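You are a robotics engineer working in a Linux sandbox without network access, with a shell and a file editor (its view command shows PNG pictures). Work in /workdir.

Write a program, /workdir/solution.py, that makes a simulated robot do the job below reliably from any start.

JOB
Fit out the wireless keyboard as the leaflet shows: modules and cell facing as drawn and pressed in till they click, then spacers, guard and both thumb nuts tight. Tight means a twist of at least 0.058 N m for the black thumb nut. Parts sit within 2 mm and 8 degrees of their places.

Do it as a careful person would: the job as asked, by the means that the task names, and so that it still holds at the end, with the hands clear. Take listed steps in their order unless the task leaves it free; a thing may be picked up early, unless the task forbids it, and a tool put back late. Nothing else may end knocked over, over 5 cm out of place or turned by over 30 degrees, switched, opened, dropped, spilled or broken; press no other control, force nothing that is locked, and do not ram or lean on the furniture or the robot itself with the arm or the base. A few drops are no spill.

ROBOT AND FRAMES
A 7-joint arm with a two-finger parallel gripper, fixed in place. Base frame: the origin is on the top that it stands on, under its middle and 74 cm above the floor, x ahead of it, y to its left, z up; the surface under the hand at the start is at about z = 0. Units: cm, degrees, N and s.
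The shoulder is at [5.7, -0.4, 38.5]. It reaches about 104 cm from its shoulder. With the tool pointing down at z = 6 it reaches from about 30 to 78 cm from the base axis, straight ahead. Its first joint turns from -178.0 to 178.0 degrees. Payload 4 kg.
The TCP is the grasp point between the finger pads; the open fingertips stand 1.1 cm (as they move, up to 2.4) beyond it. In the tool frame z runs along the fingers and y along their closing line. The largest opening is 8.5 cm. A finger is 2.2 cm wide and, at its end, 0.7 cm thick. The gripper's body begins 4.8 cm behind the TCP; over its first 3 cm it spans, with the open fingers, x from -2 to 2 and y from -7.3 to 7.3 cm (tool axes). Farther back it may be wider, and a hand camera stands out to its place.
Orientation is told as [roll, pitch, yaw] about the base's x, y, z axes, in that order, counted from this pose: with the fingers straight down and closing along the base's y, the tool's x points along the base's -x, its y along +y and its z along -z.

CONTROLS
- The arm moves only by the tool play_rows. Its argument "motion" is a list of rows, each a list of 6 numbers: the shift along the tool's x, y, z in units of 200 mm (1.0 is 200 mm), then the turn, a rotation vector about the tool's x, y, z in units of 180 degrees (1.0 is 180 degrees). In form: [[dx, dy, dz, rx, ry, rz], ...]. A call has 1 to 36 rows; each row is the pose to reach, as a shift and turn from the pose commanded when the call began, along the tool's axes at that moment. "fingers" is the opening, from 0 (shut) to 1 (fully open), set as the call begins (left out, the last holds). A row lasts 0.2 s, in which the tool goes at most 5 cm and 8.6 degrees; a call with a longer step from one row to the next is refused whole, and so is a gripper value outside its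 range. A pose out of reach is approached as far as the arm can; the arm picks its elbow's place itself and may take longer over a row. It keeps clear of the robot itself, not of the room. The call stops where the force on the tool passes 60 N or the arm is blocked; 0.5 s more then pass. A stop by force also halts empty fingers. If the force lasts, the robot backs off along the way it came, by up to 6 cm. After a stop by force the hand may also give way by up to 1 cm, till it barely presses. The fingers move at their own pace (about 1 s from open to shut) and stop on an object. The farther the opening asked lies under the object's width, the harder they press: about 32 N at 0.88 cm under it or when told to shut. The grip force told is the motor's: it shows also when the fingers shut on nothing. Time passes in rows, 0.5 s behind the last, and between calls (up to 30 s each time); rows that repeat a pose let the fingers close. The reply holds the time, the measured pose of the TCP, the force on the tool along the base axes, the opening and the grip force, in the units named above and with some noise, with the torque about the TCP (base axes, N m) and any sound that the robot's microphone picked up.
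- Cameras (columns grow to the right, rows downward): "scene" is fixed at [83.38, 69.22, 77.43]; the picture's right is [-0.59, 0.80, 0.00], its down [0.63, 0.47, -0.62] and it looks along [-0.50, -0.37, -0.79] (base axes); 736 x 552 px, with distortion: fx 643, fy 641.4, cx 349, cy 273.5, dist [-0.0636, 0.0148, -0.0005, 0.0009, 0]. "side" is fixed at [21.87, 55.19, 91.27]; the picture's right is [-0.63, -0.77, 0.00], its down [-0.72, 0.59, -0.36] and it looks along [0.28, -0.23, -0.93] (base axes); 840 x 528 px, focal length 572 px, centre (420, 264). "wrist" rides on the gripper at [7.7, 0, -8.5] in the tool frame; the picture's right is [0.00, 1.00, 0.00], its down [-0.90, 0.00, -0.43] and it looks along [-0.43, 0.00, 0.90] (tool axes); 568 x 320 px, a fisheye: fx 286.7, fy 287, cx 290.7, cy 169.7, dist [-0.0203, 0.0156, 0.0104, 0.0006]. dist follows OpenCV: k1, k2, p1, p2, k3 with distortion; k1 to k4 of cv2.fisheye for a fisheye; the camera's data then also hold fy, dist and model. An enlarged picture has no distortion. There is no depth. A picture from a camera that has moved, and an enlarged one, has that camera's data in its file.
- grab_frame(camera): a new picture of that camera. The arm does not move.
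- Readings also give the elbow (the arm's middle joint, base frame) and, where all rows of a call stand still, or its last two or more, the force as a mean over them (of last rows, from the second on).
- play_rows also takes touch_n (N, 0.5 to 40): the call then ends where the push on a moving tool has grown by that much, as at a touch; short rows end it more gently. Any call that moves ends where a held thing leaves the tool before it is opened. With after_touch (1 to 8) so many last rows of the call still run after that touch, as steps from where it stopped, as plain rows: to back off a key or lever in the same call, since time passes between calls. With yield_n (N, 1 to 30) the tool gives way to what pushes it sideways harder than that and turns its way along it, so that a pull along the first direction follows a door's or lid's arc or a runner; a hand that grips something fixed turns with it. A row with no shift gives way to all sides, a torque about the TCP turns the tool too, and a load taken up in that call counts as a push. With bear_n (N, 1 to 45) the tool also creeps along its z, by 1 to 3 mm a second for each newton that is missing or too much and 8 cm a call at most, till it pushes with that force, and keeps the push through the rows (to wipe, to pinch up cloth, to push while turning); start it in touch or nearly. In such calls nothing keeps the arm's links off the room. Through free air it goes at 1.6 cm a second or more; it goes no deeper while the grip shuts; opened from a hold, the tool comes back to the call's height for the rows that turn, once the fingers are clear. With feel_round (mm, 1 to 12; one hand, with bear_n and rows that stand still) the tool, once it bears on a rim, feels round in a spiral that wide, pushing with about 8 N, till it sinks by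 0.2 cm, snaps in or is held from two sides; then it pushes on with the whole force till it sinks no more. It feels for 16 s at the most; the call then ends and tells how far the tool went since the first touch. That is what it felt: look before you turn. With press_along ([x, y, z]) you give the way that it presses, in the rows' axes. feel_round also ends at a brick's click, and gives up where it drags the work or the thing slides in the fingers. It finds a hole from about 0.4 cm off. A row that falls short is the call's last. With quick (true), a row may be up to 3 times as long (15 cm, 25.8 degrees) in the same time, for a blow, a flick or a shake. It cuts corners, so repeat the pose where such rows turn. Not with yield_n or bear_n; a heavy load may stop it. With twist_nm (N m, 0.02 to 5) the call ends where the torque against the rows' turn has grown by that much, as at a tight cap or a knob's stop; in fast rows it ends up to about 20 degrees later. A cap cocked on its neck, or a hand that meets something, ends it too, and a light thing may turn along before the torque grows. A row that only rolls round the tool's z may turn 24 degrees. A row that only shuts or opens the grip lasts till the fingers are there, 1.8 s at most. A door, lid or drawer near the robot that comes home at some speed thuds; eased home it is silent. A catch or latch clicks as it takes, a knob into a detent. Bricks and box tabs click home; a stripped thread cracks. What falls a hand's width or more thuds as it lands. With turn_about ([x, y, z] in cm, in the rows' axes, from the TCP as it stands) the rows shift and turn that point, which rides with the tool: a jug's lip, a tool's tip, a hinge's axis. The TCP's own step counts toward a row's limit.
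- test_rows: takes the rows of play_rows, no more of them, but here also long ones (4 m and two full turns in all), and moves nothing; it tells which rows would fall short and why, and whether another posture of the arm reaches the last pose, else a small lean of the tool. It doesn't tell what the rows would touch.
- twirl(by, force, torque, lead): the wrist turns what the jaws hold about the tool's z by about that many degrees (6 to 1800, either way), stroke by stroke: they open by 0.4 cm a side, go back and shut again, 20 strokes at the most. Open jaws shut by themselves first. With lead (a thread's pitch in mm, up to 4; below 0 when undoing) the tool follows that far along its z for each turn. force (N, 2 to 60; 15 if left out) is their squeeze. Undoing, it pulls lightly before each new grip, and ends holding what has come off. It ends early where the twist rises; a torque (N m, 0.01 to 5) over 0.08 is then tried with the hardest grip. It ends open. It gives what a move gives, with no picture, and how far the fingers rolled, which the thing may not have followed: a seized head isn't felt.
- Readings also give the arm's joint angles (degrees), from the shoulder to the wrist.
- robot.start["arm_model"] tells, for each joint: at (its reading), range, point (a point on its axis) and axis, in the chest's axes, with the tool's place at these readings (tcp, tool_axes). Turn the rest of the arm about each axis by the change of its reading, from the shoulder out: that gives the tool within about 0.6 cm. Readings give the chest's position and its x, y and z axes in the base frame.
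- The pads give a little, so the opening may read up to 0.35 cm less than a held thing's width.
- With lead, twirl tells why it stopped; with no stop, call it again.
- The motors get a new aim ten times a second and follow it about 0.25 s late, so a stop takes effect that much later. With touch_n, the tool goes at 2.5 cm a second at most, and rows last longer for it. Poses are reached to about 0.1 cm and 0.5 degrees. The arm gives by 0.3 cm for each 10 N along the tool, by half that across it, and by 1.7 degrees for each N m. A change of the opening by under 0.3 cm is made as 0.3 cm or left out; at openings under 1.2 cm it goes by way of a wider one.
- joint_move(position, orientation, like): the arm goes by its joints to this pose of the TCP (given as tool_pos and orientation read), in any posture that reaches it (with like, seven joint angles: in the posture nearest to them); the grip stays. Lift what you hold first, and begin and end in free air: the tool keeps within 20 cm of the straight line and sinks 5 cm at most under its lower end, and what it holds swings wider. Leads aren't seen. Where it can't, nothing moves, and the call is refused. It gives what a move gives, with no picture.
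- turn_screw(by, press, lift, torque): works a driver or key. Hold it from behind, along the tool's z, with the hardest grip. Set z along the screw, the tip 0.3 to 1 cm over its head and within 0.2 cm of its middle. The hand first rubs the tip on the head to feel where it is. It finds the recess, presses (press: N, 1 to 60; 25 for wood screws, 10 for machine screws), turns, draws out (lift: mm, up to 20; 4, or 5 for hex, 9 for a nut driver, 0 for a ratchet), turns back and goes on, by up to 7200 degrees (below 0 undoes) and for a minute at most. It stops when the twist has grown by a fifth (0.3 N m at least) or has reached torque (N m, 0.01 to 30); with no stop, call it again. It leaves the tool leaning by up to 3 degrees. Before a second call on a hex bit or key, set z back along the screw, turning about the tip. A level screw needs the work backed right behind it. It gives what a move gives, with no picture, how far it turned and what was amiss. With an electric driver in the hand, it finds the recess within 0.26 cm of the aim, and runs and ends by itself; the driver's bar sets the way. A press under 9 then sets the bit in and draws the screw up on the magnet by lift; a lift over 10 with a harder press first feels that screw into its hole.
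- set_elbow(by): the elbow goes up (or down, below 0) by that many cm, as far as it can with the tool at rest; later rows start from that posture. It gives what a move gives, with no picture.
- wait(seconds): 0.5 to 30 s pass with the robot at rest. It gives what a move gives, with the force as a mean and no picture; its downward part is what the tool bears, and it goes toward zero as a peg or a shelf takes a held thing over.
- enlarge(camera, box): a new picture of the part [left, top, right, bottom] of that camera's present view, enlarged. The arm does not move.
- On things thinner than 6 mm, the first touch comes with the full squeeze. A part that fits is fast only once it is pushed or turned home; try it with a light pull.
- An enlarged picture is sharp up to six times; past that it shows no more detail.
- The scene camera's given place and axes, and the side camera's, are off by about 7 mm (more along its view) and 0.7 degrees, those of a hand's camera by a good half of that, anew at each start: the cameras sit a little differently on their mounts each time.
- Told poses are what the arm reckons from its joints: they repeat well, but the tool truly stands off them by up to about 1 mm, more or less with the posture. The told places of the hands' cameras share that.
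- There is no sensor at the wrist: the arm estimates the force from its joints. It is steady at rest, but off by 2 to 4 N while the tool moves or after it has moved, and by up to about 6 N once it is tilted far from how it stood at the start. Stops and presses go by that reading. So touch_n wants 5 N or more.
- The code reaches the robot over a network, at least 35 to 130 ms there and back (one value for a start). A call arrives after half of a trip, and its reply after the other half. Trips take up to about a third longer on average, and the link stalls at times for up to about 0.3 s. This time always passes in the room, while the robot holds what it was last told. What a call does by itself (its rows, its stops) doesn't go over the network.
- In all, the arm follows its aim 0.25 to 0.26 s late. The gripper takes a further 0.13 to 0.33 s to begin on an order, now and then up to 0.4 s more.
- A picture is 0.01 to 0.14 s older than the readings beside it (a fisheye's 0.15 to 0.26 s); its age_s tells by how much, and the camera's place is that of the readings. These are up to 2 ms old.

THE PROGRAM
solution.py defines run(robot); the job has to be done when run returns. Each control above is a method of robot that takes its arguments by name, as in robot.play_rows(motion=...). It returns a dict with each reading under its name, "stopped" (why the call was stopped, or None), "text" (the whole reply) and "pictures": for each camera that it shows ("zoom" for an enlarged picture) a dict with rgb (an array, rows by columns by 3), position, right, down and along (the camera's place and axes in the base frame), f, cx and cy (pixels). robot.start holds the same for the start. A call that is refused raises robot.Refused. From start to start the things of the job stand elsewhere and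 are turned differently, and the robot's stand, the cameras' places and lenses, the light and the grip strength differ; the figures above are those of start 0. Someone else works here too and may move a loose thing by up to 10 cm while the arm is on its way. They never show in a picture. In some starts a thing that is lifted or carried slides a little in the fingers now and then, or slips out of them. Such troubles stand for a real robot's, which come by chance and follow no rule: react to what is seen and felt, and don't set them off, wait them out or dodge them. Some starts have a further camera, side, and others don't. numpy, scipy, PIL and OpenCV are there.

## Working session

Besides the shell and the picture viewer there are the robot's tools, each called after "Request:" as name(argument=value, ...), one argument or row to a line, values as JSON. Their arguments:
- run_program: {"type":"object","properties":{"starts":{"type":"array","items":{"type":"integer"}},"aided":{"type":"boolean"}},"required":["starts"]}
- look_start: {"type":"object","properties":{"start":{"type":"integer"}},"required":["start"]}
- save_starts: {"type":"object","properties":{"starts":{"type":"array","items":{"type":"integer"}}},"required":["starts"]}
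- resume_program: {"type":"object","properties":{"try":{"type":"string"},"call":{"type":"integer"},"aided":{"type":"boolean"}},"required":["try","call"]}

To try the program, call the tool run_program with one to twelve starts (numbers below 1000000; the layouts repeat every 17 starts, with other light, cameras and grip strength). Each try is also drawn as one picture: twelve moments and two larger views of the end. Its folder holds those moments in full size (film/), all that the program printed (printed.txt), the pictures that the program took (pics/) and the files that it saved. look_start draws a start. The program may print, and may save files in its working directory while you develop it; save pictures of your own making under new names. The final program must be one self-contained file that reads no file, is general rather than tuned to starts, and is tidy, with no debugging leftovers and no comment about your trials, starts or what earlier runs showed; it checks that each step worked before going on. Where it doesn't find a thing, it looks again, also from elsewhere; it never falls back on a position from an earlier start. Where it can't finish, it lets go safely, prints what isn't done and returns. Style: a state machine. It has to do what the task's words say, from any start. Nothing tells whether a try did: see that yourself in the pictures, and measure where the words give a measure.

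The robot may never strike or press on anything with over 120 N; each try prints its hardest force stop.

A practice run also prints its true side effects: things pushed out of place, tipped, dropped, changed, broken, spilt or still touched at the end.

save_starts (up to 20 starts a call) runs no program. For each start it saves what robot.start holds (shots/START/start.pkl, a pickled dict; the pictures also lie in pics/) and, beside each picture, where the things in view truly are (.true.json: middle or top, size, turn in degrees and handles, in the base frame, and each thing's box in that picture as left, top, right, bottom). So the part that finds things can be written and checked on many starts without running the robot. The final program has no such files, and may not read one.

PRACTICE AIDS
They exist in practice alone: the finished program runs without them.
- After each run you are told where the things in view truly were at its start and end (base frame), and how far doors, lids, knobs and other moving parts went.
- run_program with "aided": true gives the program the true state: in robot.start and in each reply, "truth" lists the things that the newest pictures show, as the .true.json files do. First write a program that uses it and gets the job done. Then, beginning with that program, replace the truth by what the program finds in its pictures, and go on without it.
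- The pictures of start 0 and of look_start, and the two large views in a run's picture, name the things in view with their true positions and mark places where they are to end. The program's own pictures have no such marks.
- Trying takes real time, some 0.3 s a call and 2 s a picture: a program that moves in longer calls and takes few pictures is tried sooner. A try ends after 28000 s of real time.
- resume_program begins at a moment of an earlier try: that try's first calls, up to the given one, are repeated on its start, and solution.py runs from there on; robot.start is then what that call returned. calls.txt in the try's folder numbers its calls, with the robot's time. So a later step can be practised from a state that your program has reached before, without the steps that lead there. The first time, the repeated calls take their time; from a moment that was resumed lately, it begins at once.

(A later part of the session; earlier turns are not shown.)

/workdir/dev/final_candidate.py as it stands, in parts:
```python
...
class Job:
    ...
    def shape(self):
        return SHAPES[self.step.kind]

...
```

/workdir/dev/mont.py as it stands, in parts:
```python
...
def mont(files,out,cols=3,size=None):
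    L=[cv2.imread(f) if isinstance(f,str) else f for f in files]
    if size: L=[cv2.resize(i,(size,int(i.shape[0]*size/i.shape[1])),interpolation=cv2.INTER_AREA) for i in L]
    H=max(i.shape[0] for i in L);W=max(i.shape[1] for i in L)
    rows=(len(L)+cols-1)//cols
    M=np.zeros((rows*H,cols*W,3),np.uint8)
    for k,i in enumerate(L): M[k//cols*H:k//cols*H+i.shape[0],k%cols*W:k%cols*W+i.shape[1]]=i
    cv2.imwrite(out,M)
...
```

View /workdir/runs/077_start270/film.png

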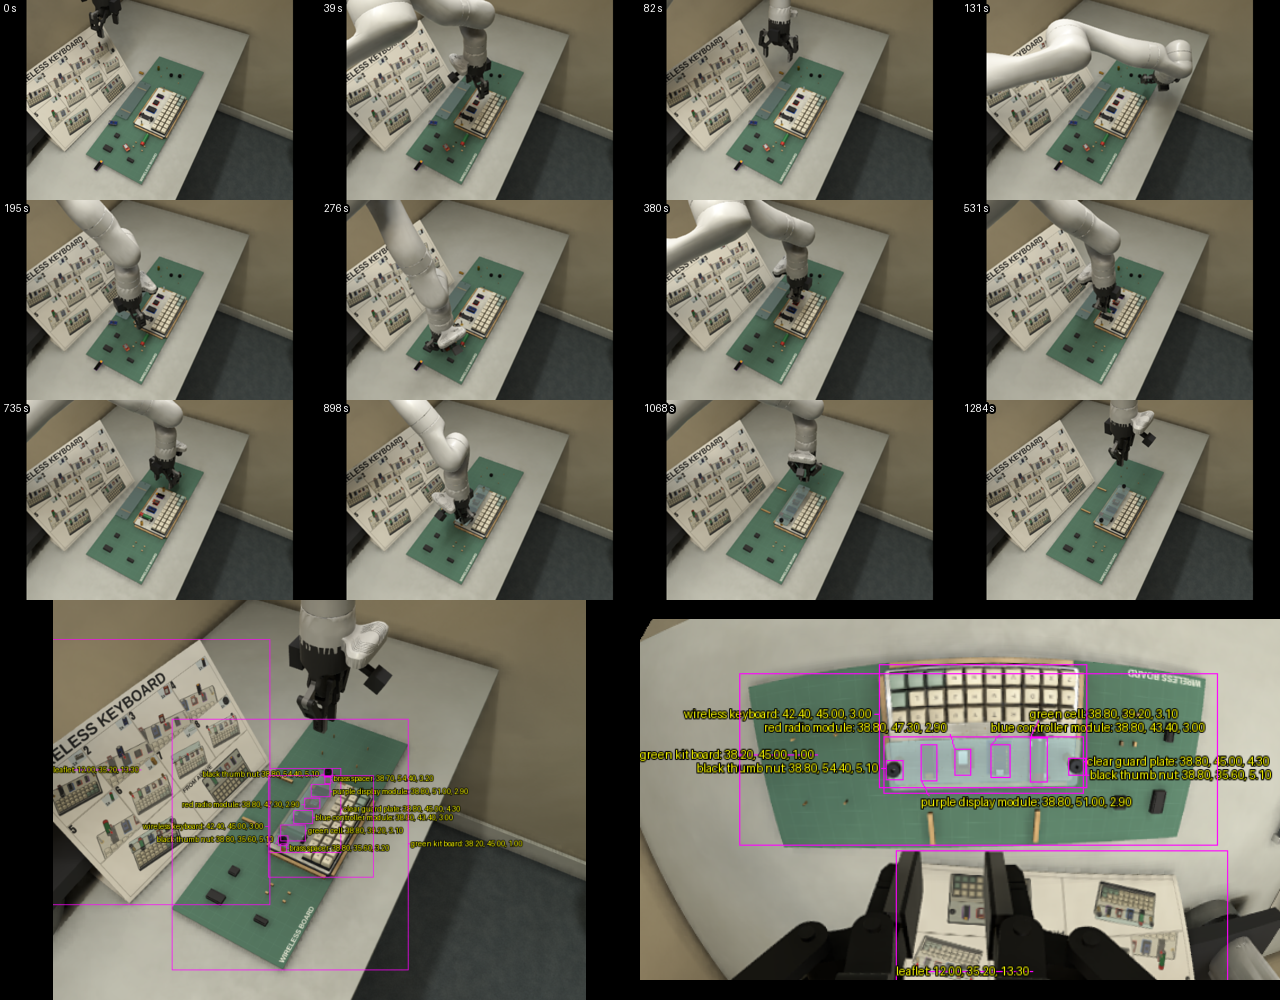

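```bash
cd /workdir && cat runs/077_start270/printed.txt; ls runs/077_start270; ls runs/077_start270/pics | wc -l; wc -l src/*; ls dev
```

```text
bring: stopped in row 14: the held thing left the tool; the commanded pose is now the measured one
bring: stopped in row 7: the held thing left the tool; the commanded pose is now the measured one
The keyboard is fitted out.
calls.txt
film
film.png
pics
printed.txt
solution.py
222
   191 src/s0_geom.py
   111 src/s1_models.py
   396 src/s2_vision.py
   202 src/s3_arm.py
   466 src/s4_plan.py
   143 src/s5_eyes.py
   569 src/s6_job.py
  2078 total
ba.py
ba3.pkl
base.py
boards.pkl
cal
cal228.py
caltest.py
cmp_pick.py
collect.py
cols.pkl
common.py
dbg.py
drop.py
ds.py
dsum.py
e1.py
e60.py
e61.py
e62.py
e63.py
e64.py
ed.py
final_candidate.py
fit2.py
fit_kb.py
fit_parts.py
gdrop.sh
heldset.py
lint.py
margins.py
mk.sh
mont.py
off.py
onmod.py
onmod2.py
onmod3.py
ortho.py
pics.py
resume.py
slips.py
src_075
st.py
stands.py
sumup.py
t1.py
t10.py
t11.py
t12.py
t13.py
t14.py
t15.py
t16.py
t17.py
t2.py
t20.py
t21.py
t22.py
t23.py
t24.py
t3.py
t30.py
t31.py
t32.py
t33.py
t34.py
t35.py
t36.py
t37.py
t38.py
t39.py
t4.py
t40.py
t41.py
t42.py
t43.py
t44.py
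t45.py
t46.py
t47.py
t48.py
t49.py
t5.py
t50.py
t51.py
t52.py
t6.py
t60.py
t61.py
t62.py
t63.py
t64.py
t7.py
t8.py
t9.py
t_board.py
t_follow.py
t_g.py
t_grip.py
t_kin.py
t_stand.py
vis0.py
x1.py
x2.py
x3.py
x_drops.py
x_gdrop.py
x_guard.py
x_guard_flat.py
x_press.py
x_push.py
x_wrist.py
```

```bash
cd /workdir && cat src/s1_models.py && cat src/s6_job.py
```

```text
# ---------------------------------------------------------------- the things

COLOURS = dict(white=(200, 200, 200), black=(35, 35, 38), hole=(5, 5, 5), blue=(30, 50, 130), red=(150, 40, 35),
               purple=(80, 35, 110), gold=(170, 135, 65), steel=(120, 120, 120), unseen=(170, 170, 160))

# Each paint's shades, from the dullest to the one under glare.
SHADES = dict(blue=[(12, 22, 60), (25, 42, 105), (70, 80, 145), (165, 168, 200)],
              red=[(70, 12, 14), (140, 30, 34), (160, 85, 92), (215, 175, 185)],
              purple=[(45, 18, 70), (90, 45, 130), (130, 100, 160), (185, 165, 205)],
              green=[(8, 42, 18), (28, 95, 48), (60, 160, 95), (85, 170, 115)],
              gold=[(22, 35, 10), (55, 65, 22), (100, 75, 22), (185, 135, 45), (235, 210, 110)],
              black=[(8, 18, 14), (12, 12, 12), (30, 30, 33), (65, 65, 72)],
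              steel=[(85, 85, 85), (140, 140, 145), (245, 245, 255)],
              glass=[(50, 62, 65), (160, 190, 197)],
              hole=[(0, 0, 0), (12, 7, 3)])

TELLTALES = dict(blue=dict(blue=1), red=dict(red=1), purple=dict(purple=1, black=0.3, gold=0.3), cell=dict(green=1, red=1),
                 spacer=dict(gold=1), nut=dict(black=1), guard=dict(glass=1))

# The kit's frame lies on the table under the middle of the green board: x to the right, y toward the leaflet.
BOARD_TOP, DECK, ROW, RAILS, RAIL_TOP = 1.0, 2.2, -0.65, 8.5, 1.7
SOCKET_TOP, STUD_TOP, STUDS, HOLDER = DECK + 0.7, DECK + 2.89, (-9.4, 9.4), -5.8
SIDES = ("left", "right")
SOCKETS = dict(blue=(-1.6, 1.052, 1.675, 0.762, 12), red=(2.3, 0.921, 0.914, 0.635, 6), purple=(6.0, 0.67, 1.294, 0.381, 9))


def keyboard_solids():
    solids = [("white", box(span(10.2), (-5.0, 2.17), (DECK - 0.01, DECK))),
              ("unseen", box(span(9.65), (-10.4, -4.65), (DECK, DECK + 1.65)))]
    for paint, (x, half_x, half_y, *_) in SOCKETS.items():
        solids += [(paint, box(span(half_x + 0.257, x), span(half_y + 0.257, ROW), (DECK, DECK + 0.003))),
                   ("black", box(span(half_x, x), span(half_y, ROW), (DECK, SOCKET_TOP)))]
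    for x in STUDS:
        solids += [("gold", rod(0.553, (DECK, DECK + 0.003), 24, (x, ROW))),
                   ("steel", np.vstack([rod(0.198, (DECK, STUD_TOP - 0.19), 16, (x, ROW)), ring(0.08, STUD_TOP, 16, (x, ROW))]))]
    solids.append(("black", box(span(0.941, HOLDER), span(2.843, ROW), (DECK, DECK + 0.163))))
    for paint, side in (("red", 1), ("black", -1)):
        solids.append((paint, box(span(0.589, HOLDER), span(0.137, ROW + side * 2.708), (DECK, DECK + 1.378))))
        solids += [("steel", box(span(0.084, HOLDER + x), span(0.3, ROW + side * 1.8), (DECK, DECK + 1.08))) for x in (-0.841, 0.841)]
    return solids


def fixture_solids():
    """The keyboard's nest, and the foam blocks, pegs, rails and pins that the parts came on."""
    wood = [box(span(11.1), (-11.5, 3.0), (0, DECK - 0.2))]
    wood += [box(span(0.2, x), span(0.3, y), (0, 1.65)) for x in span(0.93, -17.5) for y in span(1.8, -4)]
    wood += [box(span(0.3, x), span(2.2, RAILS), (0, RAIL_TOP)) for x in span(6.4)]
    wood += [rod(0.17, (0, 2.0), 8, (x, y)) for x in (17, 23) for y in (4.5, -4)]
    foam = [box(span(half_x, x), span(half_y, y), (0, 1.7))
            for x, y, half_x, half_y in ((-23.5, 5.5, 1.05, 1.7), (-17.5, 5.5, 0.92, 0.95), (-23.5, -4, 0.67, 1.3))]
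    return [("gold", points) for points in wood] + [("black", points) for points in foam]


def leaflet_solids():
    """A leaning sheet on a prop, printed with a frame of panels; its origin lies under the middle of its foot."""
    face = pose([0, 0, 0.3], turn(X * 60))
    panels = [box(x, y, (0, 0.01)) for x in ((-20.1, 0), (0, 20.1)) for y in ((1.0, 9.75), (9.75, 18.45), (18.45, 27.25))]
    return [("paper", carry(face, points)) for points in panels + [box(span(21), (0.15, 30.3), (-0.4, 0))]] \
        + [("unseen", [(x, y, z) for x in span(20.9) for y, z in ((0.6, 0), (15.4, 26), (19.5, 0))])]


KEYBOARD = Shape(keyboard_solids(), 0.15)
BOARD = Shape([("mat", box(span(29), span(11.5), (0, BOARD_TOP)))], 50)
FIXTURES = Shape(fixture_solids(), 5)
LEAFLET = Shape(leaflet_solids(), 0.5)
STAND = Shape([("unseen", box((-9, 15), (-12, 23), (0, 10.3))), ("unseen", rod(6, (0, 30), 8, (6, 0))),
               ("unseen", rod(5, (0, 90), 8, (-3, 17)))], 50)
POST = Shape([("unseen", rod(0.5, (0, 90), 8, (-3, 17)))], 50)  # The core of the stand's post, which the arm's links have to avoid too.
SURROUNDINGS = Shape([("unseen", box(x, y, (0, top))) for x, y, top in (
    ((-130, 80), (52, 70), 150), ((64, 80), (-90, 70), 150), ((-130, -54), (-24, 70), 8), ((-130, -68), (15, 70), 36))], 500)
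OBSTACLE = Shape([("unseen", rod(1.5, (0, 3), 8))], 50)
LEAFLET_ZONE = Shape([("unseen", [(x, y, z) for x in (-34, 34) for y, z in ((12, 0), (26, 27), (40, 27), (40, 0))])], 50)


def module_solids(paint, half_x, half_y, fittings, pads=True):
    """A module's frame lies in the middle of its board; its marked end is toward y."""
    row, count = SOCKETS[paint][3:]
    solids = [(paint, box(span(half_x), span(half_y), span(0.08)))]
    solids += [(finish, box(span(half), y, (0.08, top))) for finish, half, y, top in fittings]
    for x in (-row, row):
        solids.append(("black", box(span(0.125, x), span(0.127 * count), (-0.33, -0.08))))
        for y in (np.arange(count) - (count - 1) / 2) * 0.254:
            solids.append(("gold", box(span(0.034, x), span(0.034, y), (-0.88, -0.33))))
            solids += [("gold", rod(0.097, (0.08, 0.082), 12, (x, y)))] * pads
    return solids


def lying(points):
    return points[:, [0, 2, 1]]


SHAPES = dict(
    blue=Shape(module_solids("blue", 0.9, 1.65, [("steel", 0.41, (1.04, 1.7), 0.4), ("black", 0.35, (-0.6, 0.1), 0.175)])),
    red=Shape(module_solids("red", 0.8, 1.4, [("steel", 0.485, (-1.18, 0.28), 0.3)])),
    purple=Shape(module_solids("purple", 0.7, 1.9, [("black", 0.6, (-1.8, 1.2), 0.295), ("gold", 0.45, (1.2, 1.91), 0.195)], False)),
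    cell=Shape([("green", lying(rod(0.705, (-2.33, 1.25)))), ("red", lying(rod(0.705, (1.25, 2.34)))),
                ("steel", lying(rod(0.7, (-2.48, -2.33)))), ("steel", lying(rod(0.27, (2.34, 2.48))))]),
    spacer=Shape([("gold", rod(0.6, span(1.0), 6)), ("hole", rod(0.22, span(1.002), 6))]),
    nut=Shape([("black", np.vstack([rod(0.79, (-0.28, 0.34)), rod(0.73, (-0.35, 0.42)), ring(0.44, -0.45)])), ("black", rod(0.44, (-0.88, -0.45))),
               ("hole", rod(0.21, (-0.882, 0.422)))]))
SHAPES["guard"] = Shape([("glass", np.vstack([rod(0.5, span(0.15), 16, (x, y)) for x in span(9.7) for y in span(2.2)]))]
                        + [("glass", rod(0.22, span(0.15), 16, (x, 0))) for x in STUDS], 0.12)

# In a search, a knob with ten sides stands for the nut: its upright edges answer to the lines of the knurling.
LOOKS = dict(SHAPES, nut=Shape([("black", rod(0.81, (-0.32, 0.38), 10)), ("black", rod(0.44, (-0.88, -0.32))), ("hole", rod(0.21, (-0.882, 0.382)))]))
MARKS = dict(dict.fromkeys(SOCKETS, [1.5 * Y, -1.5 * Y, X]), cell=[2 * Y, -2 * Y], spacer=[Z, -Z], nut=[Z, -Z], guard=[X, Y])

# The grips from straight above with which a part can be seated: the pads' offsets along it, and their depths below its origin.
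SEATING_GRIPS = dict(dict.fromkeys(SOCKETS, ((0, -0.3, 0.3, -0.6, 0.6), (0.5, 0.4))), cell=((0, -0.25, 0.25), (0.45, 0.3)),
                     spacer=((0, -0.4, 0.4), (0.4, 0.1, -0.2)), nut=((0,), (0.5, 0.3)), guard=((1.4, 2.5, 3.6, 4.7), (0.4, 0.25, 0.17)))


# ---------------------------------------------------------------- finding the parts

class Finder:
    """Looks for loose parts and enters them in the room."""
    AREAS = [(-22, 0), (22, 0), (0, 0), (-22, -14), (22, -14), (-32, 10), (32, 10), (0, -14), (-40, -8), (40, -8)]

    def __init__(self, eyes, room):
        self.eyes, self.room = eyes, room

    def ground(self, spot):
        return np.median(self.room.floor(ring(0.6, 0, 9, spot[:2])[:, :2], ("board", "fixtures", "keyboard", "guard")))

    def neighbours(self, spot, within):
        return [shape for name, (shape, T) in self.room.things.items() if name in SMALL_PARTS and norm(T[:3, 3] - spot) < within]

    def plausible(self, shape, spot):
        """Whether a lost part could lie there: on the free table, and not where its twin lies."""
        x, y, _ = carry(inverse(self.room.things["board"][1]), spot)
        return abs(x) < 52 and -24 < y < 30 and shape not in self.neighbours(spot, 1.2) \
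            and self.room.distances(spot[None], set(self.room.things) - {"stand", "leaflet"})[0] > 0

    def belief(self, shape, fit):
        """How well a fit is borne out; less if it lies on another part, and not at all in its twin or under the ground."""
        spot = fit.pose[:3, 3]
        others = self.neighbours(spot, 0.9)
        return fit.credit * fit.support * 0.3 ** len(others) * (shape not in others and spot[2] > self.ground(spot) - 0.15)

    def examine(self, step, spot, centred=False):
        """Looks closely at a spot, and again where the pictures cut the part off; tells whether it lies there."""
        shape, fits = SHAPES[step.kind], []
        views = self.eyes.look(spot, 14, 29, 3) if step.kind == "guard" else self.eyes.look(spot, 4.2)
        if len(views) < 2:
            return False
        seeds = [point for _, point in blobs(step.kind, views, self.room, spot, 4) if norm(point - spot) < 3][:1] or [spot]
        for seed in seeds:
            fits.append(recognise(step.kind, views, seed, self.ground(seed)))
            if len(seeds) < 3 and norm(fits[-1].pose[:2, 3] - seed[:2]) > 0.6:
                seeds.append(fits[-1].pose[:3, 3])
        fit = max(fits, key=lambda fit: self.belief(shape, fit))
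        note(f"examine {step.name}: credit {fit.credit:.2f} support {fit.support:.2f} tilt {angle(fit.pose[:3, 2], Z):.0f} yaw {heading(fit.pose[:3, 0]):.0f}", fit.pose[:3, 3], len(fits))  #dbg
        if self.belief(shape, fit) < (4.5 if step.kind == "guard" else 0.12):
            return False
        corners = carry(fit.pose, shape.corners)
        if not centred and any(view.holds(view.project(corners)).mean() < 0.9 for view in views):
            return self.examine(step, fit.pose[:3, 3], True)
        sunk = (self.room.floor(corners[:, :2], ("board",)) - corners[:, 2]).max()
        self.room.things[step.name] = shape, nudged(fit.pose, Z * sunk * (0 < sunk < 0.25))
        return True

    def search(self, steps, middle, radius, tries=4):
        """Surveys an area, then examines the likeliest spots for each part; tells whether all were found."""
        views = self.eyes.look(middle, radius, 2 * radius)
        for step in steps if views else ():
            spots = [spot for _, spot in blobs(step.kind, views, self.room, middle, radius) if self.plausible(SHAPES[step.kind], spot)]
            any(self.examine(step, spot) for spot in spots[:tries])
        return all(step.name in self.room.things for step in steps)

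    def find(self, step, last_seen):
        """Looks where the part was last seen, then round there, then all over the work place."""
        kit = self.room.things["board"][1]
        if last_seen is not None:
            spot = np.r_[last_seen[:2, 3], self.ground(last_seen[:3, 3]) + 0.7]
            if self.examine(step, spot) or self.search([step], spot, 11 + SHAPES[step.kind].radius, 3):
                return True
        areas = sorted(self.AREAS, key=lambda area: np.hypot(area[0] - 8 * step.side, area[1]))
        return any(self.search([step], carry(kit, [*area, BOARD_TOP]), 19) for area in areas)


# ---------------------------------------------------------------- the job

# A step's seat is the part's final pose in the kit's frame. Coming down, the part first meets the keyboard at the height
# entry above its seat, and it comes to rest at the height landing, from where it has to be pressed or screwed home.
Step = collections.namedtuple("Step", "name kind seat entry landing side")
STEPS = [Step(f"{paint} module", paint, pose([x, ROW, SOCKET_TOP + 0.33]), 0.55, 0.43, -1) for paint, (x, *_) in SOCKETS.items()] \
    + [Step("cell", "cell", pose([HOLDER, ROW, DECK + 0.86]), 1.25, 0.49, -1)] \
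    + [Step(f"{side} spacer", "spacer", pose([x, ROW, DECK + 1.0], turn(Z * 30)), 2.89, 0, 1) for side, x in zip(SIDES, STUDS)] \
    + [Step("guard", "guard", pose([0, ROW, DECK + 2.15]), 0.89, 0, 0)] \
    + [Step(f"{side} thumb nut", "nut", pose([x, ROW, DECK + 3.18]), 0.59, 0.42, 1) for side, x in zip(SIDES, STUDS)]
SMALL_PARTS = [step.name for step in STEPS if step.kind != "guard"]
CLICKING = (*SOCKETS, "cell")
LOOKOUTS = [pose(R=turn(Z * bearing)) @ pose([38, 0, 50], hand_axes(150)) for bearing in (30, -10, 65, -45)]
PITCH_MM, TIGHT_NM = 0.7, 0.1
MOST_SETBACKS, MOST_PICKS = 10, 14


class Job:
    """The state machine. Each state is a method that returns the next one; a Setback leads to recover."""

    def __init__(self, robot):
        self.arm, self.room = Arm(robot), Room()
        self.pilot = Pilot(self.arm, Kinematics(robot.start), self.room)
        self.eyes = Eyes(self.arm, self.pilot, self.room)
        self.planner, self.finder = Planner(self.pilot, self.room), Finder(self.eyes, self.room)
        self.lookouts = itertools.cycle(LOOKOUTS)
        self.todo, self.fitted, self.kit, self.ready, self.meddled = list(STEPS), set(), None, False, False
        self.held, self.width, self.last_seen, self.placed = None, 0, None, None
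        self.setbacks, self.picks, self.shunned, self.clicks, self.presses = 0, 0, [], 0, 0

    def run(self):
        state = self.find_kit
        state = getattr(self, "first", state)  #dbg
        while state:
            keep(self, state)  #dbg
            try:
                state = state()
            except SETBACKS as setback:
                if not isinstance(setback, Setback): print("FAULT", __import__("traceback").format_exc())  #dbg
                print(f"{state.__name__}: {setback}")
                self.setbacks += 1
                state = self.recover if self.setbacks <= MOST_SETBACKS else self.finish

    @property
    def step(self):
        return self.todo[0]

    @property
    def shape(self):
        return SHAPES[self.step.kind]

    @property
    def seat(self):
        return self.room.things["keyboard"][1] @ self.step.seat

    @property
    def shut(self):
        """The opening asked for a grip. Fingers that miss the guard would fold it up if they closed further."""
        return 4.0 if self.step.kind == "guard" else 0.0

    @property
    def enough(self):
        """The support from which on a fit of the part counts. Of a nut often no more than the rim shows."""
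        return 0.34 if self.step.kind == "nut" else 0.42

    @property
    def clicked(self):
        return self.arm.clicks > self.clicks

    # -------- getting to know the place

    def find_kit(self):
        cameras = ["wrist"] * (self.setbacks > 0) + ["scene", "side"]
        self.furnish(self.eyes.find_board([camera for camera in cameras if camera in self.eyes.lenses]))
< truncated lines 256-386 >
...    raise Setback(f"the {self.step.name} is caught")

    def come_down(self, T):
        if self.arm.feel(-HOVER, 0.25) and self.arm.pose[2, 3] > T[2, 3] + 0.3:
            raise Setback("the fingers met something on the way down")

    def fingertips_to(self, T, q):
        self.arm.fingers(0)
        self.pilot.travel(nudged(T, Z * HOVER), q)
        self.arm.settle(nudged(T, Z * HOVER))
        self.come_down(T)

    def drag(self):
        """Draws the guard back onto its rails under the fingertips."""
        start, q, way = self.planner.dragging(self.last_seen)
        self.fingertips_to(start, q)
        self.arm.bear(7)
        self.arm.play(self.arm.line(nudged(self.arm.pose, way), 0.2), bear_n=7)
        note("dragged", (self.arm.pose[:3, 3] - start[:3, 3]) @ self.kit[:3, :3], way @ self.kit[:3, :3], self.arm.reply["force"], self.arm.stopped)  #dbg
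        return self.leave_guard

    def leave_guard(self):
        self.arm.glide(nudged(self.arm.pose, Z * HOVER), 0.7)
        self.arm.fingers(6)
        return self.locate

    def shove(self):
        """Pushes the leaning guard downhill by its upper edge, so that it slides off what it leans on or tips over."""
        start, q, away = self.planner.shoving(self.last_seen)
        note("shove from", carry(inverse(self.kit), start[:3, 3]), away @ self.kit[:3, :3])  #dbg
        self.fingertips_to(start, q)
        self.arm.play(self.arm.line(nudged(start, away * SHOVE), 0.2), touch_n=10)
        note("shoved", (self.arm.pose[:3, 3] - start[:3, 3]) @ self.kit[:3, :3], self.arm.reply["force"], self.arm.stopped)  #dbg
        return self.leave_guard

    def hold(self, held, width):
        self.held, self.width = held, width
        self.pilot.load = np.zeros((0, 3)) if held is None else carry(held, self.shape.corners)

    def snap(self, T):
        return self.eyes.snap(T[:3, 3], 20 if self.step.kind == "guard" else self.shape.radius + 1.0)

    def feel_held(self):
        if self.arm.opening < self.width - 0.35:
            raise Setback(f"the {self.step.name} has left the fingers")

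    def measure_held(self):
        """Looks where the part is between the fingers; tells whether it was made out."""
        self.arm.rest()
        self.feel_held()
        T = self.arm.pose @ self.held
        fit = follow(self.step.kind, self.snap(T), T, self.arm.pose)
        note(f"held support {fit.support:.2f}", gap(self.held, inverse(self.arm.pose) @ fit.pose))  #dbg
        if fit.support > self.enough:
            self.hold(inverse(self.arm.pose) @ fit.pose, self.width)
        return fit.support > self.enough

    def let_go(self):
        self.last_seen = self.arm.pose @ self.held
        self.arm.fingers(self.width + 0.7)
        self.hold(None, 0)
        self.arm.rest()
        self.arm.glide(nudged(self.arm.pose, Z * HOVER), 0.7)

    def lay_down(self):
        way, T, rest = self.planner.laying(self.step.name, self.step.kind, self.held, self.width)
        self.arm.trace(way)
        sure = self.measure_held()
        lowest = min(carry(T, self.pilot.load)[:, 2].min() + 0.1, carry(T, finger_points(round(self.width, 2)))[:, 2].min() - 0.05)
        floor = T[2, 3] - lowest + carry(rest, self.shape.corners)[:, 2].min()
        if self.arm.feel(floor - self.arm.pose[2, 3], 0.2):
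            note("touched", self.arm.pose[2, 3] - floor)  #dbg
            self.feel_held()
            obstacle = f"obstacle {self.step.name} {self.picks}"
            if sure and self.arm.pose[2, 3] > floor + 0.7 and obstacle not in self.room.things:
                self.room.things[obstacle] = OBSTACLE, level(rest, 0)
                raise Setback("the place to lay the part down is not free")
        self.let_go()
        self.last_seen = rest
        return self.locate

    # -------- fitting a part

    def seat_like(self, T):
        """Of the poses in which the part sits right, the one most like T."""
        return min((self.seat @ pose(R=like) for like in likes(self.step.kind, True)), key=lambda seat: norm(gap(seat, T)[3:]))

    def misfit(self, T):
        """How far the part is beside its seat and above it, and how far it is turned from it."""
        offset = gap(self.seat_like(T), T)
        return norm(offset[:2]), offset[2], norm(offset[3:])

    def sight_keyboard(self):
        """Takes the keyboard's pose as the hand's camera sees it from here: it has play in its nest, and the arm has small errors."""
        view, before = self.eyes.snap(self.seat[:3, 3], 5), self.room.things["keyboard"][1]
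        things = [(self.shape, self.arm.pose @ self.held)] + [thing for name, thing in self.room.things.items() if name in self.fitted]
        view.masks += [(shape, T) for shape, T in things if "glass" not in shape.paints]
        guesses = [before] + sweep_level(KEYBOARD, before, [view], (0.35, 0.35), (0,), 0.05)
        fit = firmest(KEYBOARD, guesses, [view], (8, 6, 4, 3, 2), (0.15, 0.15, 0.02, 0.05, 0.05, 0.2))
        note(f"keyboard support {fit.support:.2f}", carry(fit.pose, self.step.seat[:3, 3]) - self.seat[:3, 3], gap(self.kit, fit.pose))  #dbg
        if fit.support > 0.45:
            self.room.things["keyboard"] = KEYBOARD, level(fit.pose, self.kit[2, 3])

    def over_seat(self, seat, height):
        """The hand's pose with the held part that far above its entry to the seat."""
        return nudged(seat @ inverse(self.held), Z * (self.step.entry + height))

    def bring(self):
        """Carries the part low over the board to its seat; where the arm has to change its posture, it goes by the joints."""
        entry, seatings = self.step.entry, self.planner.seatings(self.step, self.seat, self.held, self.width)[:12]
        for self.placed in seatings:
            way = self.pilot.way(self.over_seat(self.placed, HOVER), HOVER + entry)
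            if way:
                self.arm.trace(way)
                return self.line_up
        for self.placed in seatings:
            q = self.pilot.approach(self.over_seat(self.placed, -entry), HOVER + entry, self.arm.joints)
            if q is not None and self.pilot.gets_to(self.over_seat(self.placed, HOVER), q):
                return self.line_up
        return self.lay_down

    def line_up(self):
        for height in (1.0, 0.4):
            if not self.measure_held():
                raise Setback(f"the {self.step.name} was not made out between the fingers")
            if height < 1.0:
                self.sight_keyboard()
            seatings = self.planner.seatings(self.step, self.seat, self.held, self.width)
            if not seatings or norm(gap(self.arm.pose, self.over_seat(seatings[0], 0))[3:]) > 35:
                raise Setback(f"the {self.step.name} has slid in the fingers")
            self.placed = seatings[0]
            self.arm.glide(self.over_seat(self.placed, height), height / 2)
        self.arm.settle(self.over_seat(self.placed, 0.4))
        return self.set_down

    def offset(self):
        """Where the held part is, counted from its seat."""
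        return gap(self.placed, self.arm.pose @ self.held)[:3]

    def set_down(self):
        """Lowers the part till it is borne; if it has come down on a rim, it feels round for its hole."""
        name, kind, _, entry, landing, _ = self.step
        self.arm.feel(landing - 0.45 - self.offset()[2], 0.06 if kind in SOCKETS else 0.15)
        note(f"touch {self.arm.stopped is not None} landing {landing}", gap(self.placed, self.arm.pose @ self.held))  #dbg
        if kind not in CLICKING and self.offset()[2] > min(landing + 0.25, entry - 0.07):
            self.arm.bear(8, feel_round=2.5)
            note(f"felt round", self.offset(), self.arm.reply["text"][-200:])  #dbg
        if self.offset()[2] > landing + (0.12 if kind == "nut" else 0.35):
            raise Setback(f"the {name} did not go into its place")
        self.feel_held()
        if kind == "nut":
            return self.tighten
        if kind in SOCKETS:
            self.plug_in()
            landing = np.clip(self.offset()[2] + 0.05, 0.15, landing)
        self.let_go()
        if kind not in CLICKING:
            return self.check
        if not self.clicked and not self.stands(nudged(self.placed, Z * landing), [self.snap(self.placed)]):
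            raise Setback(f"the {name} does not stand on its seat")
        return self.press_home

    def plug_in(self):
        """Pushes the held module into its socket. Where it stays on the rim, it feels round for the mouth."""
        top = self.arm.pose[2, 3]
        for search in (0, 3, 4):
            if search:
                self.arm.bear(14, feel_round=search)
                note(f"felt round {search}", self.offset(), self.arm.reply["force"], self.arm.stopped)  #dbg
            for force in (16, 22, 26):
                self.arm.bear(force, yield_n=2)
                note(f"plug {force}", self.offset(), self.arm.reply["force"])  #dbg
                if self.clicked or force > 16 and self.arm.pose[2, 3] < top - 0.15:
                    return self.arm.bear(4)
                if self.offset()[2] > self.step.entry - 0.04:
                    break
        raise Setback(f"the {self.step.name} did not find its socket")

    def above_seat(self, opening, tips):
        """Brings the fingers over the part on its seat; gives the pose with the fingertips at that point, counted from the seat."""
        self.arm.fingers(opening)
        poses = [self.seat @ pose(tips + Z * tip_depth(opening), hand_axes(azimuth)) for azimuth in (-90, 90, 0, 180)]
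        for T in sorted(poses[:2], key=lambda T: norm(gap(self.arm.pose, T)[3:])) + poses[2:]:
            above = nudged(T, Z * HOVER)
            if norm(gap(self.arm.pose, above) * [1, 1, 1, 0.1, 0.1, 0.1]) < 2.5:
                self.arm.glide(above, 0.5)
            else:
                q = self.pilot.approach(T, HOVER, self.arm.joints)
                if q is None:
                    continue
                self.pilot.travel(above, q)
            self.arm.settle(above)
            return T
        raise Setback("the seat is out of reach")

    def press_home(self):
        """Presses the part that stands loose on its seat with the shut fingertips, harder and harder till it clicks."""
        name, kind, _, _, landing, _ = self.step
        over = np.array([0, -0.25 if kind in SOCKETS else 0, 5])
        T = self.above_seat(0, over - Z * self.shape.cast(over, -Z[None])[1][0])
        self.arm.feel(-HOVER - 0.2, 0.2)
        note("top", self.arm.pose[2, 3] - T[2, 3])  #dbg
        if self.arm.pose[2, 3] > T[2, 3] + landing + 0.35:
            raise Setback("the fingers met something on the way down")
        for force in (24, 30, 36):
            if force == 24 or not self.clicked:
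                self.arm.bear(force, yield_n=2)
                note(f"bear {force}", self.arm.pose[2, 3] - T[2, 3], self.arm.reply["force"])  #dbg
        self.arm.bear(4)
        note("eased", self.arm.pose[2, 3] - T[2, 3], self.arm.reply["force"])  #dbg
        self.arm.glide(nudged(self.arm.pose, Z * HOVER), 0.7)
        self.arm.fingers(4)
        self.last_seen, self.presses = self.placed, self.presses + 1
        if not self.clicked:
            raise Setback(f"the {name} did not click")
        return self.check

    def take_nut(self):
        self.come_down(self.above_seat(2.5, Z * (self.misfit(self.last_seen)[1] - 0.4)))
        return self.tighten

    def tighten(self):
        """Turns the nut till it is tight, and once more to make sure."""
        self.last_seen, stops = self.placed, 0
        self.hold(None, 0)
        for _ in range(7):
            self.arm.call("twirl", by=120 if stops else 720, force=15, torque=TIGHT_NM, lead=PITCH_MM)
            stops = stops + 1 if "twist" in (self.arm.stopped or "") else 0
            note("twirl", self.arm.reply.get("fingers rolled"), self.arm.stopped, self.arm.pose[2, 3])  #dbg
            if stops == 2:
                self.arm.glide(nudged(self.arm.pose, Z * HOVER), 0.7)
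                return self.check
        raise Setback(f"the {self.step.name} did not come tight")

    def stands(self, T, views):
        """Whether the views show the part in that pose."""
        guesses = [T] + sweep_level(self.shape, T, views, (0.15, 0.15), range(0, 60, 10) if self.step.kind == "spacer" else (0,), 0.03)
        fit = firmest(self.shape, guesses, views, (8, 6, 4, 3, 2), (0.1, 0.1, 0.05 if len(views) < 2 else 0.3, 1, 1, 5))
        offset = gap(T, fit.pose)
        note(f"stands support {fit.support:.2f}", offset)  #dbg
        return fit.support > self.enough and norm(offset[:2]) < 0.2 and abs(offset[2]) < 0.2 and angle(fit.pose[:3, 2], T[:3, 2]) < 7

    def check(self):
        self.room.things[self.step.name] = self.shape, self.placed
        if not self.stands(self.placed, [self.snap(self.placed)]):
            views = self.eyes.look(self.placed[:3, 3], self.shape.radius + 2.5, 19 + self.shape.radius / 2)
            if not views or not self.stands(self.placed, views):
                raise Setback(f"the {self.step.name} does not look seated")
        return self.end_step

    def end_step(self):
        """Ticks the step off. If its part had to be fetched from among the others, these are checked again."""
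        self.room.things[self.step.name] = self.shape, self.placed
        self.fitted.add(self.step.name)
        self.todo[:1] = STEPS[:STEPS.index(self.step)] if self.meddled and "guard" not in self.fitted else []
        return self.begin_step

    # -------- when things go wrong, and the end

    def back_off(self):
        """Lifts the hand clear; it lets go of a part that has latched or does not come along."""
        if self.held is not None:
            self.arm.call("wait", seconds=1)
            self.last_seen = self.arm.pose @ self.held
            if self.arm.opening < self.shut + EMPTY or self.clicked:
                self.let_go()
            elif self.arm.opening < self.width - 0.35:
                self.width = self.arm.opening
        if self.room.clearance(carry(self.arm.pose, self.pilot.hand())) < 2.5 and self.arm.feel(HOVER, 0.3, 12) and self.held is not None:
            self.let_go()

    def recover(self):
        if not self.ready:
            return self.look_elsewhere
        self.back_off()
        return self.locate if self.held is None else self.lay_down

    def finish(self):
        try:
            if self.ready and self.todo:
                self.back_off()
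            if self.held is not None:
                self.lay_down()
            if self.pilot.hub is not None:
                self.pilot.travel(self.pilot.kinematics.forward(self.pilot.hub)[0], self.pilot.hub)
        except SETBACKS as setback:
            print(f"finish: {setback}")
            if self.held is not None:
                self.arm.feel(-self.arm.pose[2, 3], 0.4)
                self.let_go()
        print("Not done: " + ", ".join(step.name for step in self.todo) if self.todo else "The keyboard is fitted out.")


def run(robot):
    Job(robot).run()
```

```bash
cd /workdir && ls runs/077_start270/pics | grep png | tr '\n' ' '; echo; cut -c1-140 runs/077_start270/calls.txt | sed -n 1,3p; cat dev/mont.py dev/pics.py dev/mk.sh
```

```text
000_scene.png 000_side.png 000_wrist.png 001_zoom.png 007_zoom.png 011_zoom.png 015_zoom.png 019_zoom.png 023_zoom.png 026_zoom.png 031_zoom.png 035_zoom.png 039_zoom.png 043_zoom.png 047_zoom.png 051_zoom.png 055_zoom.png 059_zoom.png 063_zoom.png 066_zoom.png 070_zoom.png 073_zoom.png 078_zoom.png 083_zoom.png 086_zoom.png 091_zoom.png 095_zoom.png 098_zoom.png 102_zoom.png 105_zoom.png 109_zoom.png 112_zoom.png 116_zoom.png 119_zoom.png 123_zoom.png 126_zoom.png 131_zoom.png 140_zoom.png 144_zoom.png 148_zoom.png 149_zoom.png 160_zoom.png 170_zoom.png 175_zoom.png 182_zoom.png 192_zoom.png 195_zoom.png 200_zoom.png 206_zoom.png 212_zoom.png 215_zoom.png 216_zoom.png 233_zoom.png 244_zoom.png 251_zoom.png 257_zoom.png 263_zoom.png 266_zoom.png 267_zoom.png 288_zoom.png 293_zoom.png 300_zoom.png 311_zoom.png 314_zoom.png 318_zoom.png 324_zoom.png 329_zoom.png 332_zoom.png 333_zoom.png 341_zoom.png 352_zoom.png 357_zoom.png 366_zoom.png 371_zoom.png 374_zoom.png 375_zoom.png 383_zoom.png 389_zoom.png 400_zoom.png 407_zoom.png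 414_zoom.png 420_zoom.png 424_zoom.png 431_zoom.png 435_zoom.png 438_zoom.png 439_zoom.png 449_zoom.png 455_zoom.png 466_zoom.png 470_zoom.png 473_zoom.png 474_zoom.png 482_zoom.png 487_zoom.png 495_zoom.png 499_zoom.png 506_zoom.png 510_zoom.png 514_zoom.png 520_zoom.png 524_zoom.png 527_zoom.png 528_zoom.png 542_zoom.png 547_zoom.png 555_zoom.png 560_zoom.png 563_zoom.png 564_zoom.png 576_zoom.png 
1 0.1 s enlarge
2 2.0 s play_rows
3 10.8 s joint_move
import sys,cv2,numpy as np,glob
def mont(files,out,cols=3,size=None):
    L=[cv2.imread(f) if isinstance(f,str) else f for f in files]
    if size: L=[cv2.resize(i,(size,int(i.shape[0]*size/i.shape[1])),interpolation=cv2.INTER_AREA) for i in L]
    H=max(i.shape[0] for i in L);W=max(i.shape[1] for i in L)
    rows=(len(L)+cols-1)//cols
    M=np.zeros((rows*H,cols*W,3),np.uint8)
    for k,i in enumerate(L): M[k//cols*H:k//cols*H+i.shape[0],k%cols*W:k%cols*W+i.shape[1]]=i
    cv2.imwrite(out,M)
if __name__=='__main__':
    run=glob.glob(f'/workdir/runs/{int(sys.argv[1]):03d}_*')[0]
    ids=[]
    for t in sys.argv[2].split(','):
        if '-' in t: a,b=t.split('-'); ids+=list(range(int(a),int(b)+1))
        else: ids.append(int(t))
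    al=sorted([f for f in glob.glob(f'{run}/pics/*.png') if '/000_' not in f],key=lambda f:int(f.split('/')[-1].split('_')[0])); fs=[al[i] for i in ids if i<len(al)]
    mont(fs,'/workdir/v/a.png',int(sys.argv[3]) if len(sys.argv)>3 else 3,int(sys.argv[4]) if len(sys.argv)>4 else None)
"""python dev/pics.py RUN_START ids [cols] [size]: montage of the debug pictures"""
import sys,pickle,glob,cv2,numpy as np
sys.path.insert(0,'/workdir/dev')
from mont import mont
def ids(s):
    out=[]
    for t in s.split(','):
        if '-' in t: a,b=t.split('-'); out+=list(range(int(a),int(b)+1))
        else: out.append(int(t))
    return out
if __name__=='__main__':
    L=[]
    specs=[a for a in sys.argv[1:] if ':' in a]; rest=[int(a) for a in sys.argv[1:] if ':' not in a]
    for spec in specs:
        r,i=spec.split(':'); a,b=r.split('_')
        S=pickle.load(open(f'/workdir/runs/{int(a):03d}_start{b}/shots.pkl','rb'))
        for k in ids(i):
            im=cv2.imdecode(S[k]['pic']['rgb'],1)[:,:,::-1].copy(); cv2.putText(im,f'{r}:{k}',(5,25),0,0.9,(0,255,255),2); L.append(im)
    mont(L,'/workdir/v/a.png',rest[0] if rest else 4,rest[1] if len(rest)>1 else 400)
cd /workdir; if [ "$1" = final ]; then cat src/s*.py | grep -v '#dbg$' > solution.py; else cat src/s*.py dev/dbg.py $1 > solution.py; fi; python -m py_compile solution.py
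```

```bash
cd /workdir && python - <<'E'
import sys,cv2
sys.path.insert(0,'dev')
from mont import mont
ids=[140,144,148,300,311,314,318,324,329,332,333,341,352,357,366,371]
L=[]
for i in ids:
    im=cv2.imread(f'runs/077_start270/pics/{i:03d}_zoom.png'); im=cv2.resize(im,(400,int(im.shape[0]*400/im.shape[1])),interpolation=cv2.INTER_AREA)
    cv2.putText(im,str(i),(5,25),0,0.9,(0,255,255),2); L.append(im)
mont(L,'v/a.png',4)
E
```

```text
(no output)
```

View /workdir/v/a.png

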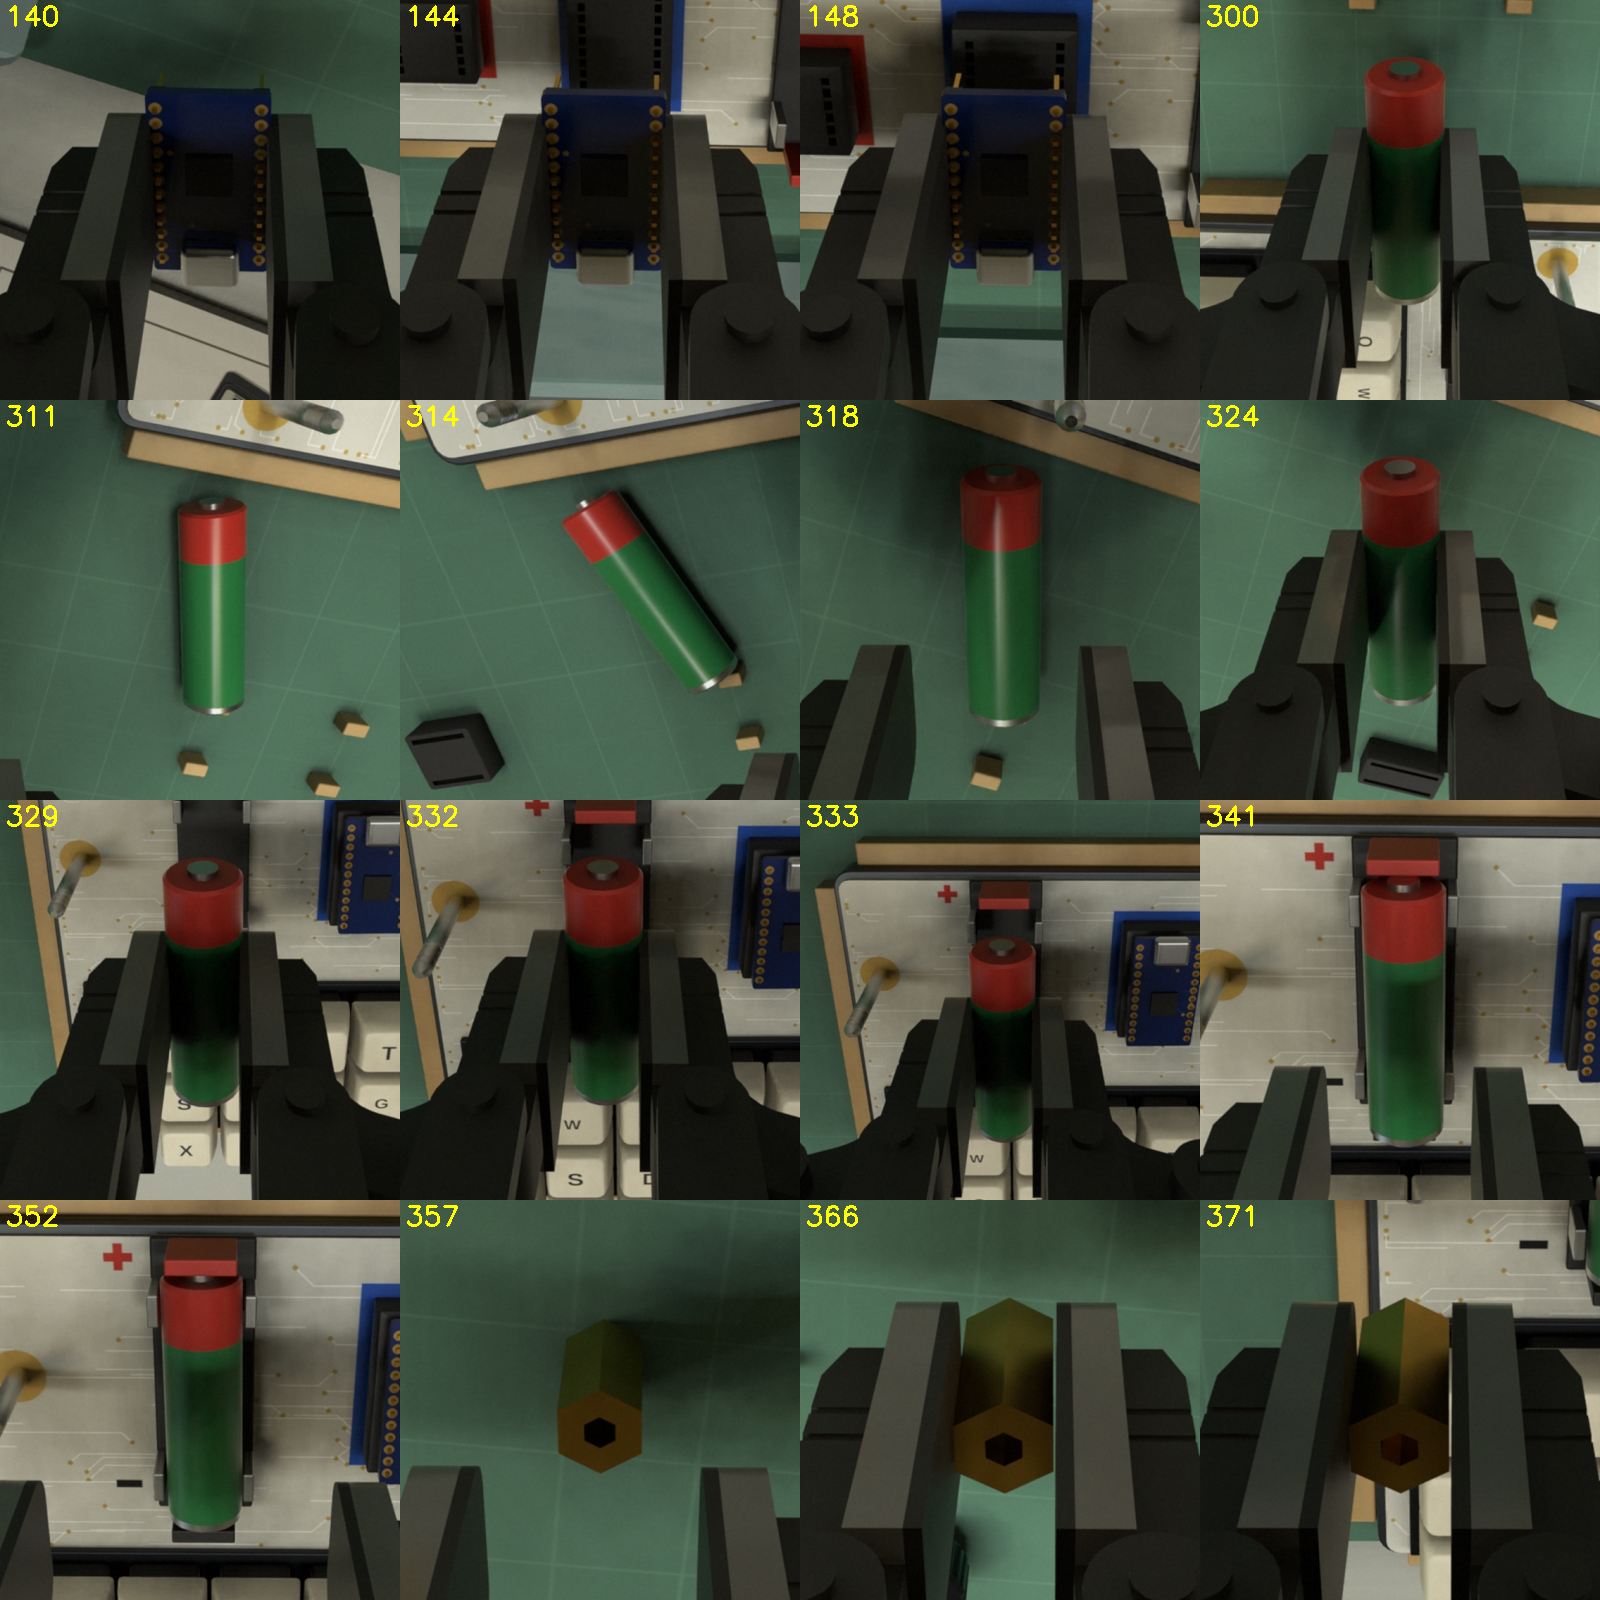

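```bash
cd /workdir && cmp solution.py runs/077_start278/solution.py && cmp solution.py runs/076_start255/solution.py && echo "same file as tried"; grep -nE '#dbg|truth|open\(|pickle|imread|imwrite|note\(|trial|earlier run|start [0-9]' solution.py; grep -nE '^(import|from) ' solution.py; for d in runs/076_* runs/077_*; do echo "$d left=$(grep -c 'left the tool\|left the fingers' $d/printed.txt) slid=$(grep -c 'slid' $d/printed.txt) moved=$(grep -c 'not where' $d/printed.txt) other=$(grep -vc 'left the\|slid\|not where\|fitted out' $d/printed.txt) $(tail -1 $d/printed.txt)"; done
```

```text
same file as tried
7:import collections
8:import functools
9:import itertools
11:import cv2
12:import numpy as np
13:from scipy.linalg import block_diag
14:from scipy.ndimage import binary_opening, gaussian_filter
15:from scipy.optimize import least_squares
16:from scipy.spatial import ConvexHull
17:from scipy.spatial.transform import Rotation
runs/076_start255 left=0 slid=0 moved=1 other=0 The keyboard is fitted out.
runs/076_start256 left=1 slid=0 moved=0 other=0 The keyboard is fitted out.
runs/076_start257 left=1 slid=0 moved=0 other=0 The keyboard is fitted out.
runs/076_start258 left=0 slid=0 moved=0 other=1 The keyboard is fitted out.
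runs/076_start259 left=0 slid=0 moved=0 other=0 The keyboard is fitted out.
runs/076_start260 left=2 slid=0 moved=1 other=0 The keyboard is fitted out.
runs/076_start261 left=0 slid=0 moved=0 other=0 The keyboard is fitted out.
runs/076_start262 left=1 slid=0 moved=0 other=0 The keyboard is fitted out.
runs/076_start263 left=0 slid=0 moved=1 other=0 The keyboard is fitted out.
runs/076_start264 left=0 slid=0 moved=1 other=0 The keyboard is fitted out.
runs/076_start265 left=0 slid=0 moved=0 other=0 The keyboard is fitted out.
runs/076_start266 left=0 slid=0 moved=0 other=0 The keyboard is fitted out.
runs/077_start267 left=2 slid=0 moved=0 other=0 The keyboard is fitted out.
runs/077_start268 left=0 slid=0 moved=0 other=0 The keyboard is fitted out.
runs/077_start269 left=0 slid=0 moved=0 other=0 The keyboard is fitted out.
runs/077_start270 left=2 slid=0 moved=0 other=0 The keyboard is fitted out.
runs/077_start271 left=0 slid=1 moved=0 other=0 The keyboard is fitted out.
runs/077_start272 left=0 slid=0 moved=0 other=0 The keyboard is fitted out.
runs/077_start273 left=0 slid=0 moved=0 other=0 The keyboard is fitted out.
runs/077_start274 left=0 slid=0 moved=0 other=0 The keyboard is fitted out.
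runs/077_start275 left=1 slid=0 moved=0 other=0 The keyboard is fitted out.
runs/077_start276 left=0 slid=0 moved=0 other=0 The keyboard is fitted out.
runs/077_start277 left=2 slid=0 moved=2 other=0 The keyboard is fitted out.
runs/077_start278 left=1 slid=0 moved=0 other=0 The keyboard is fitted out.
```

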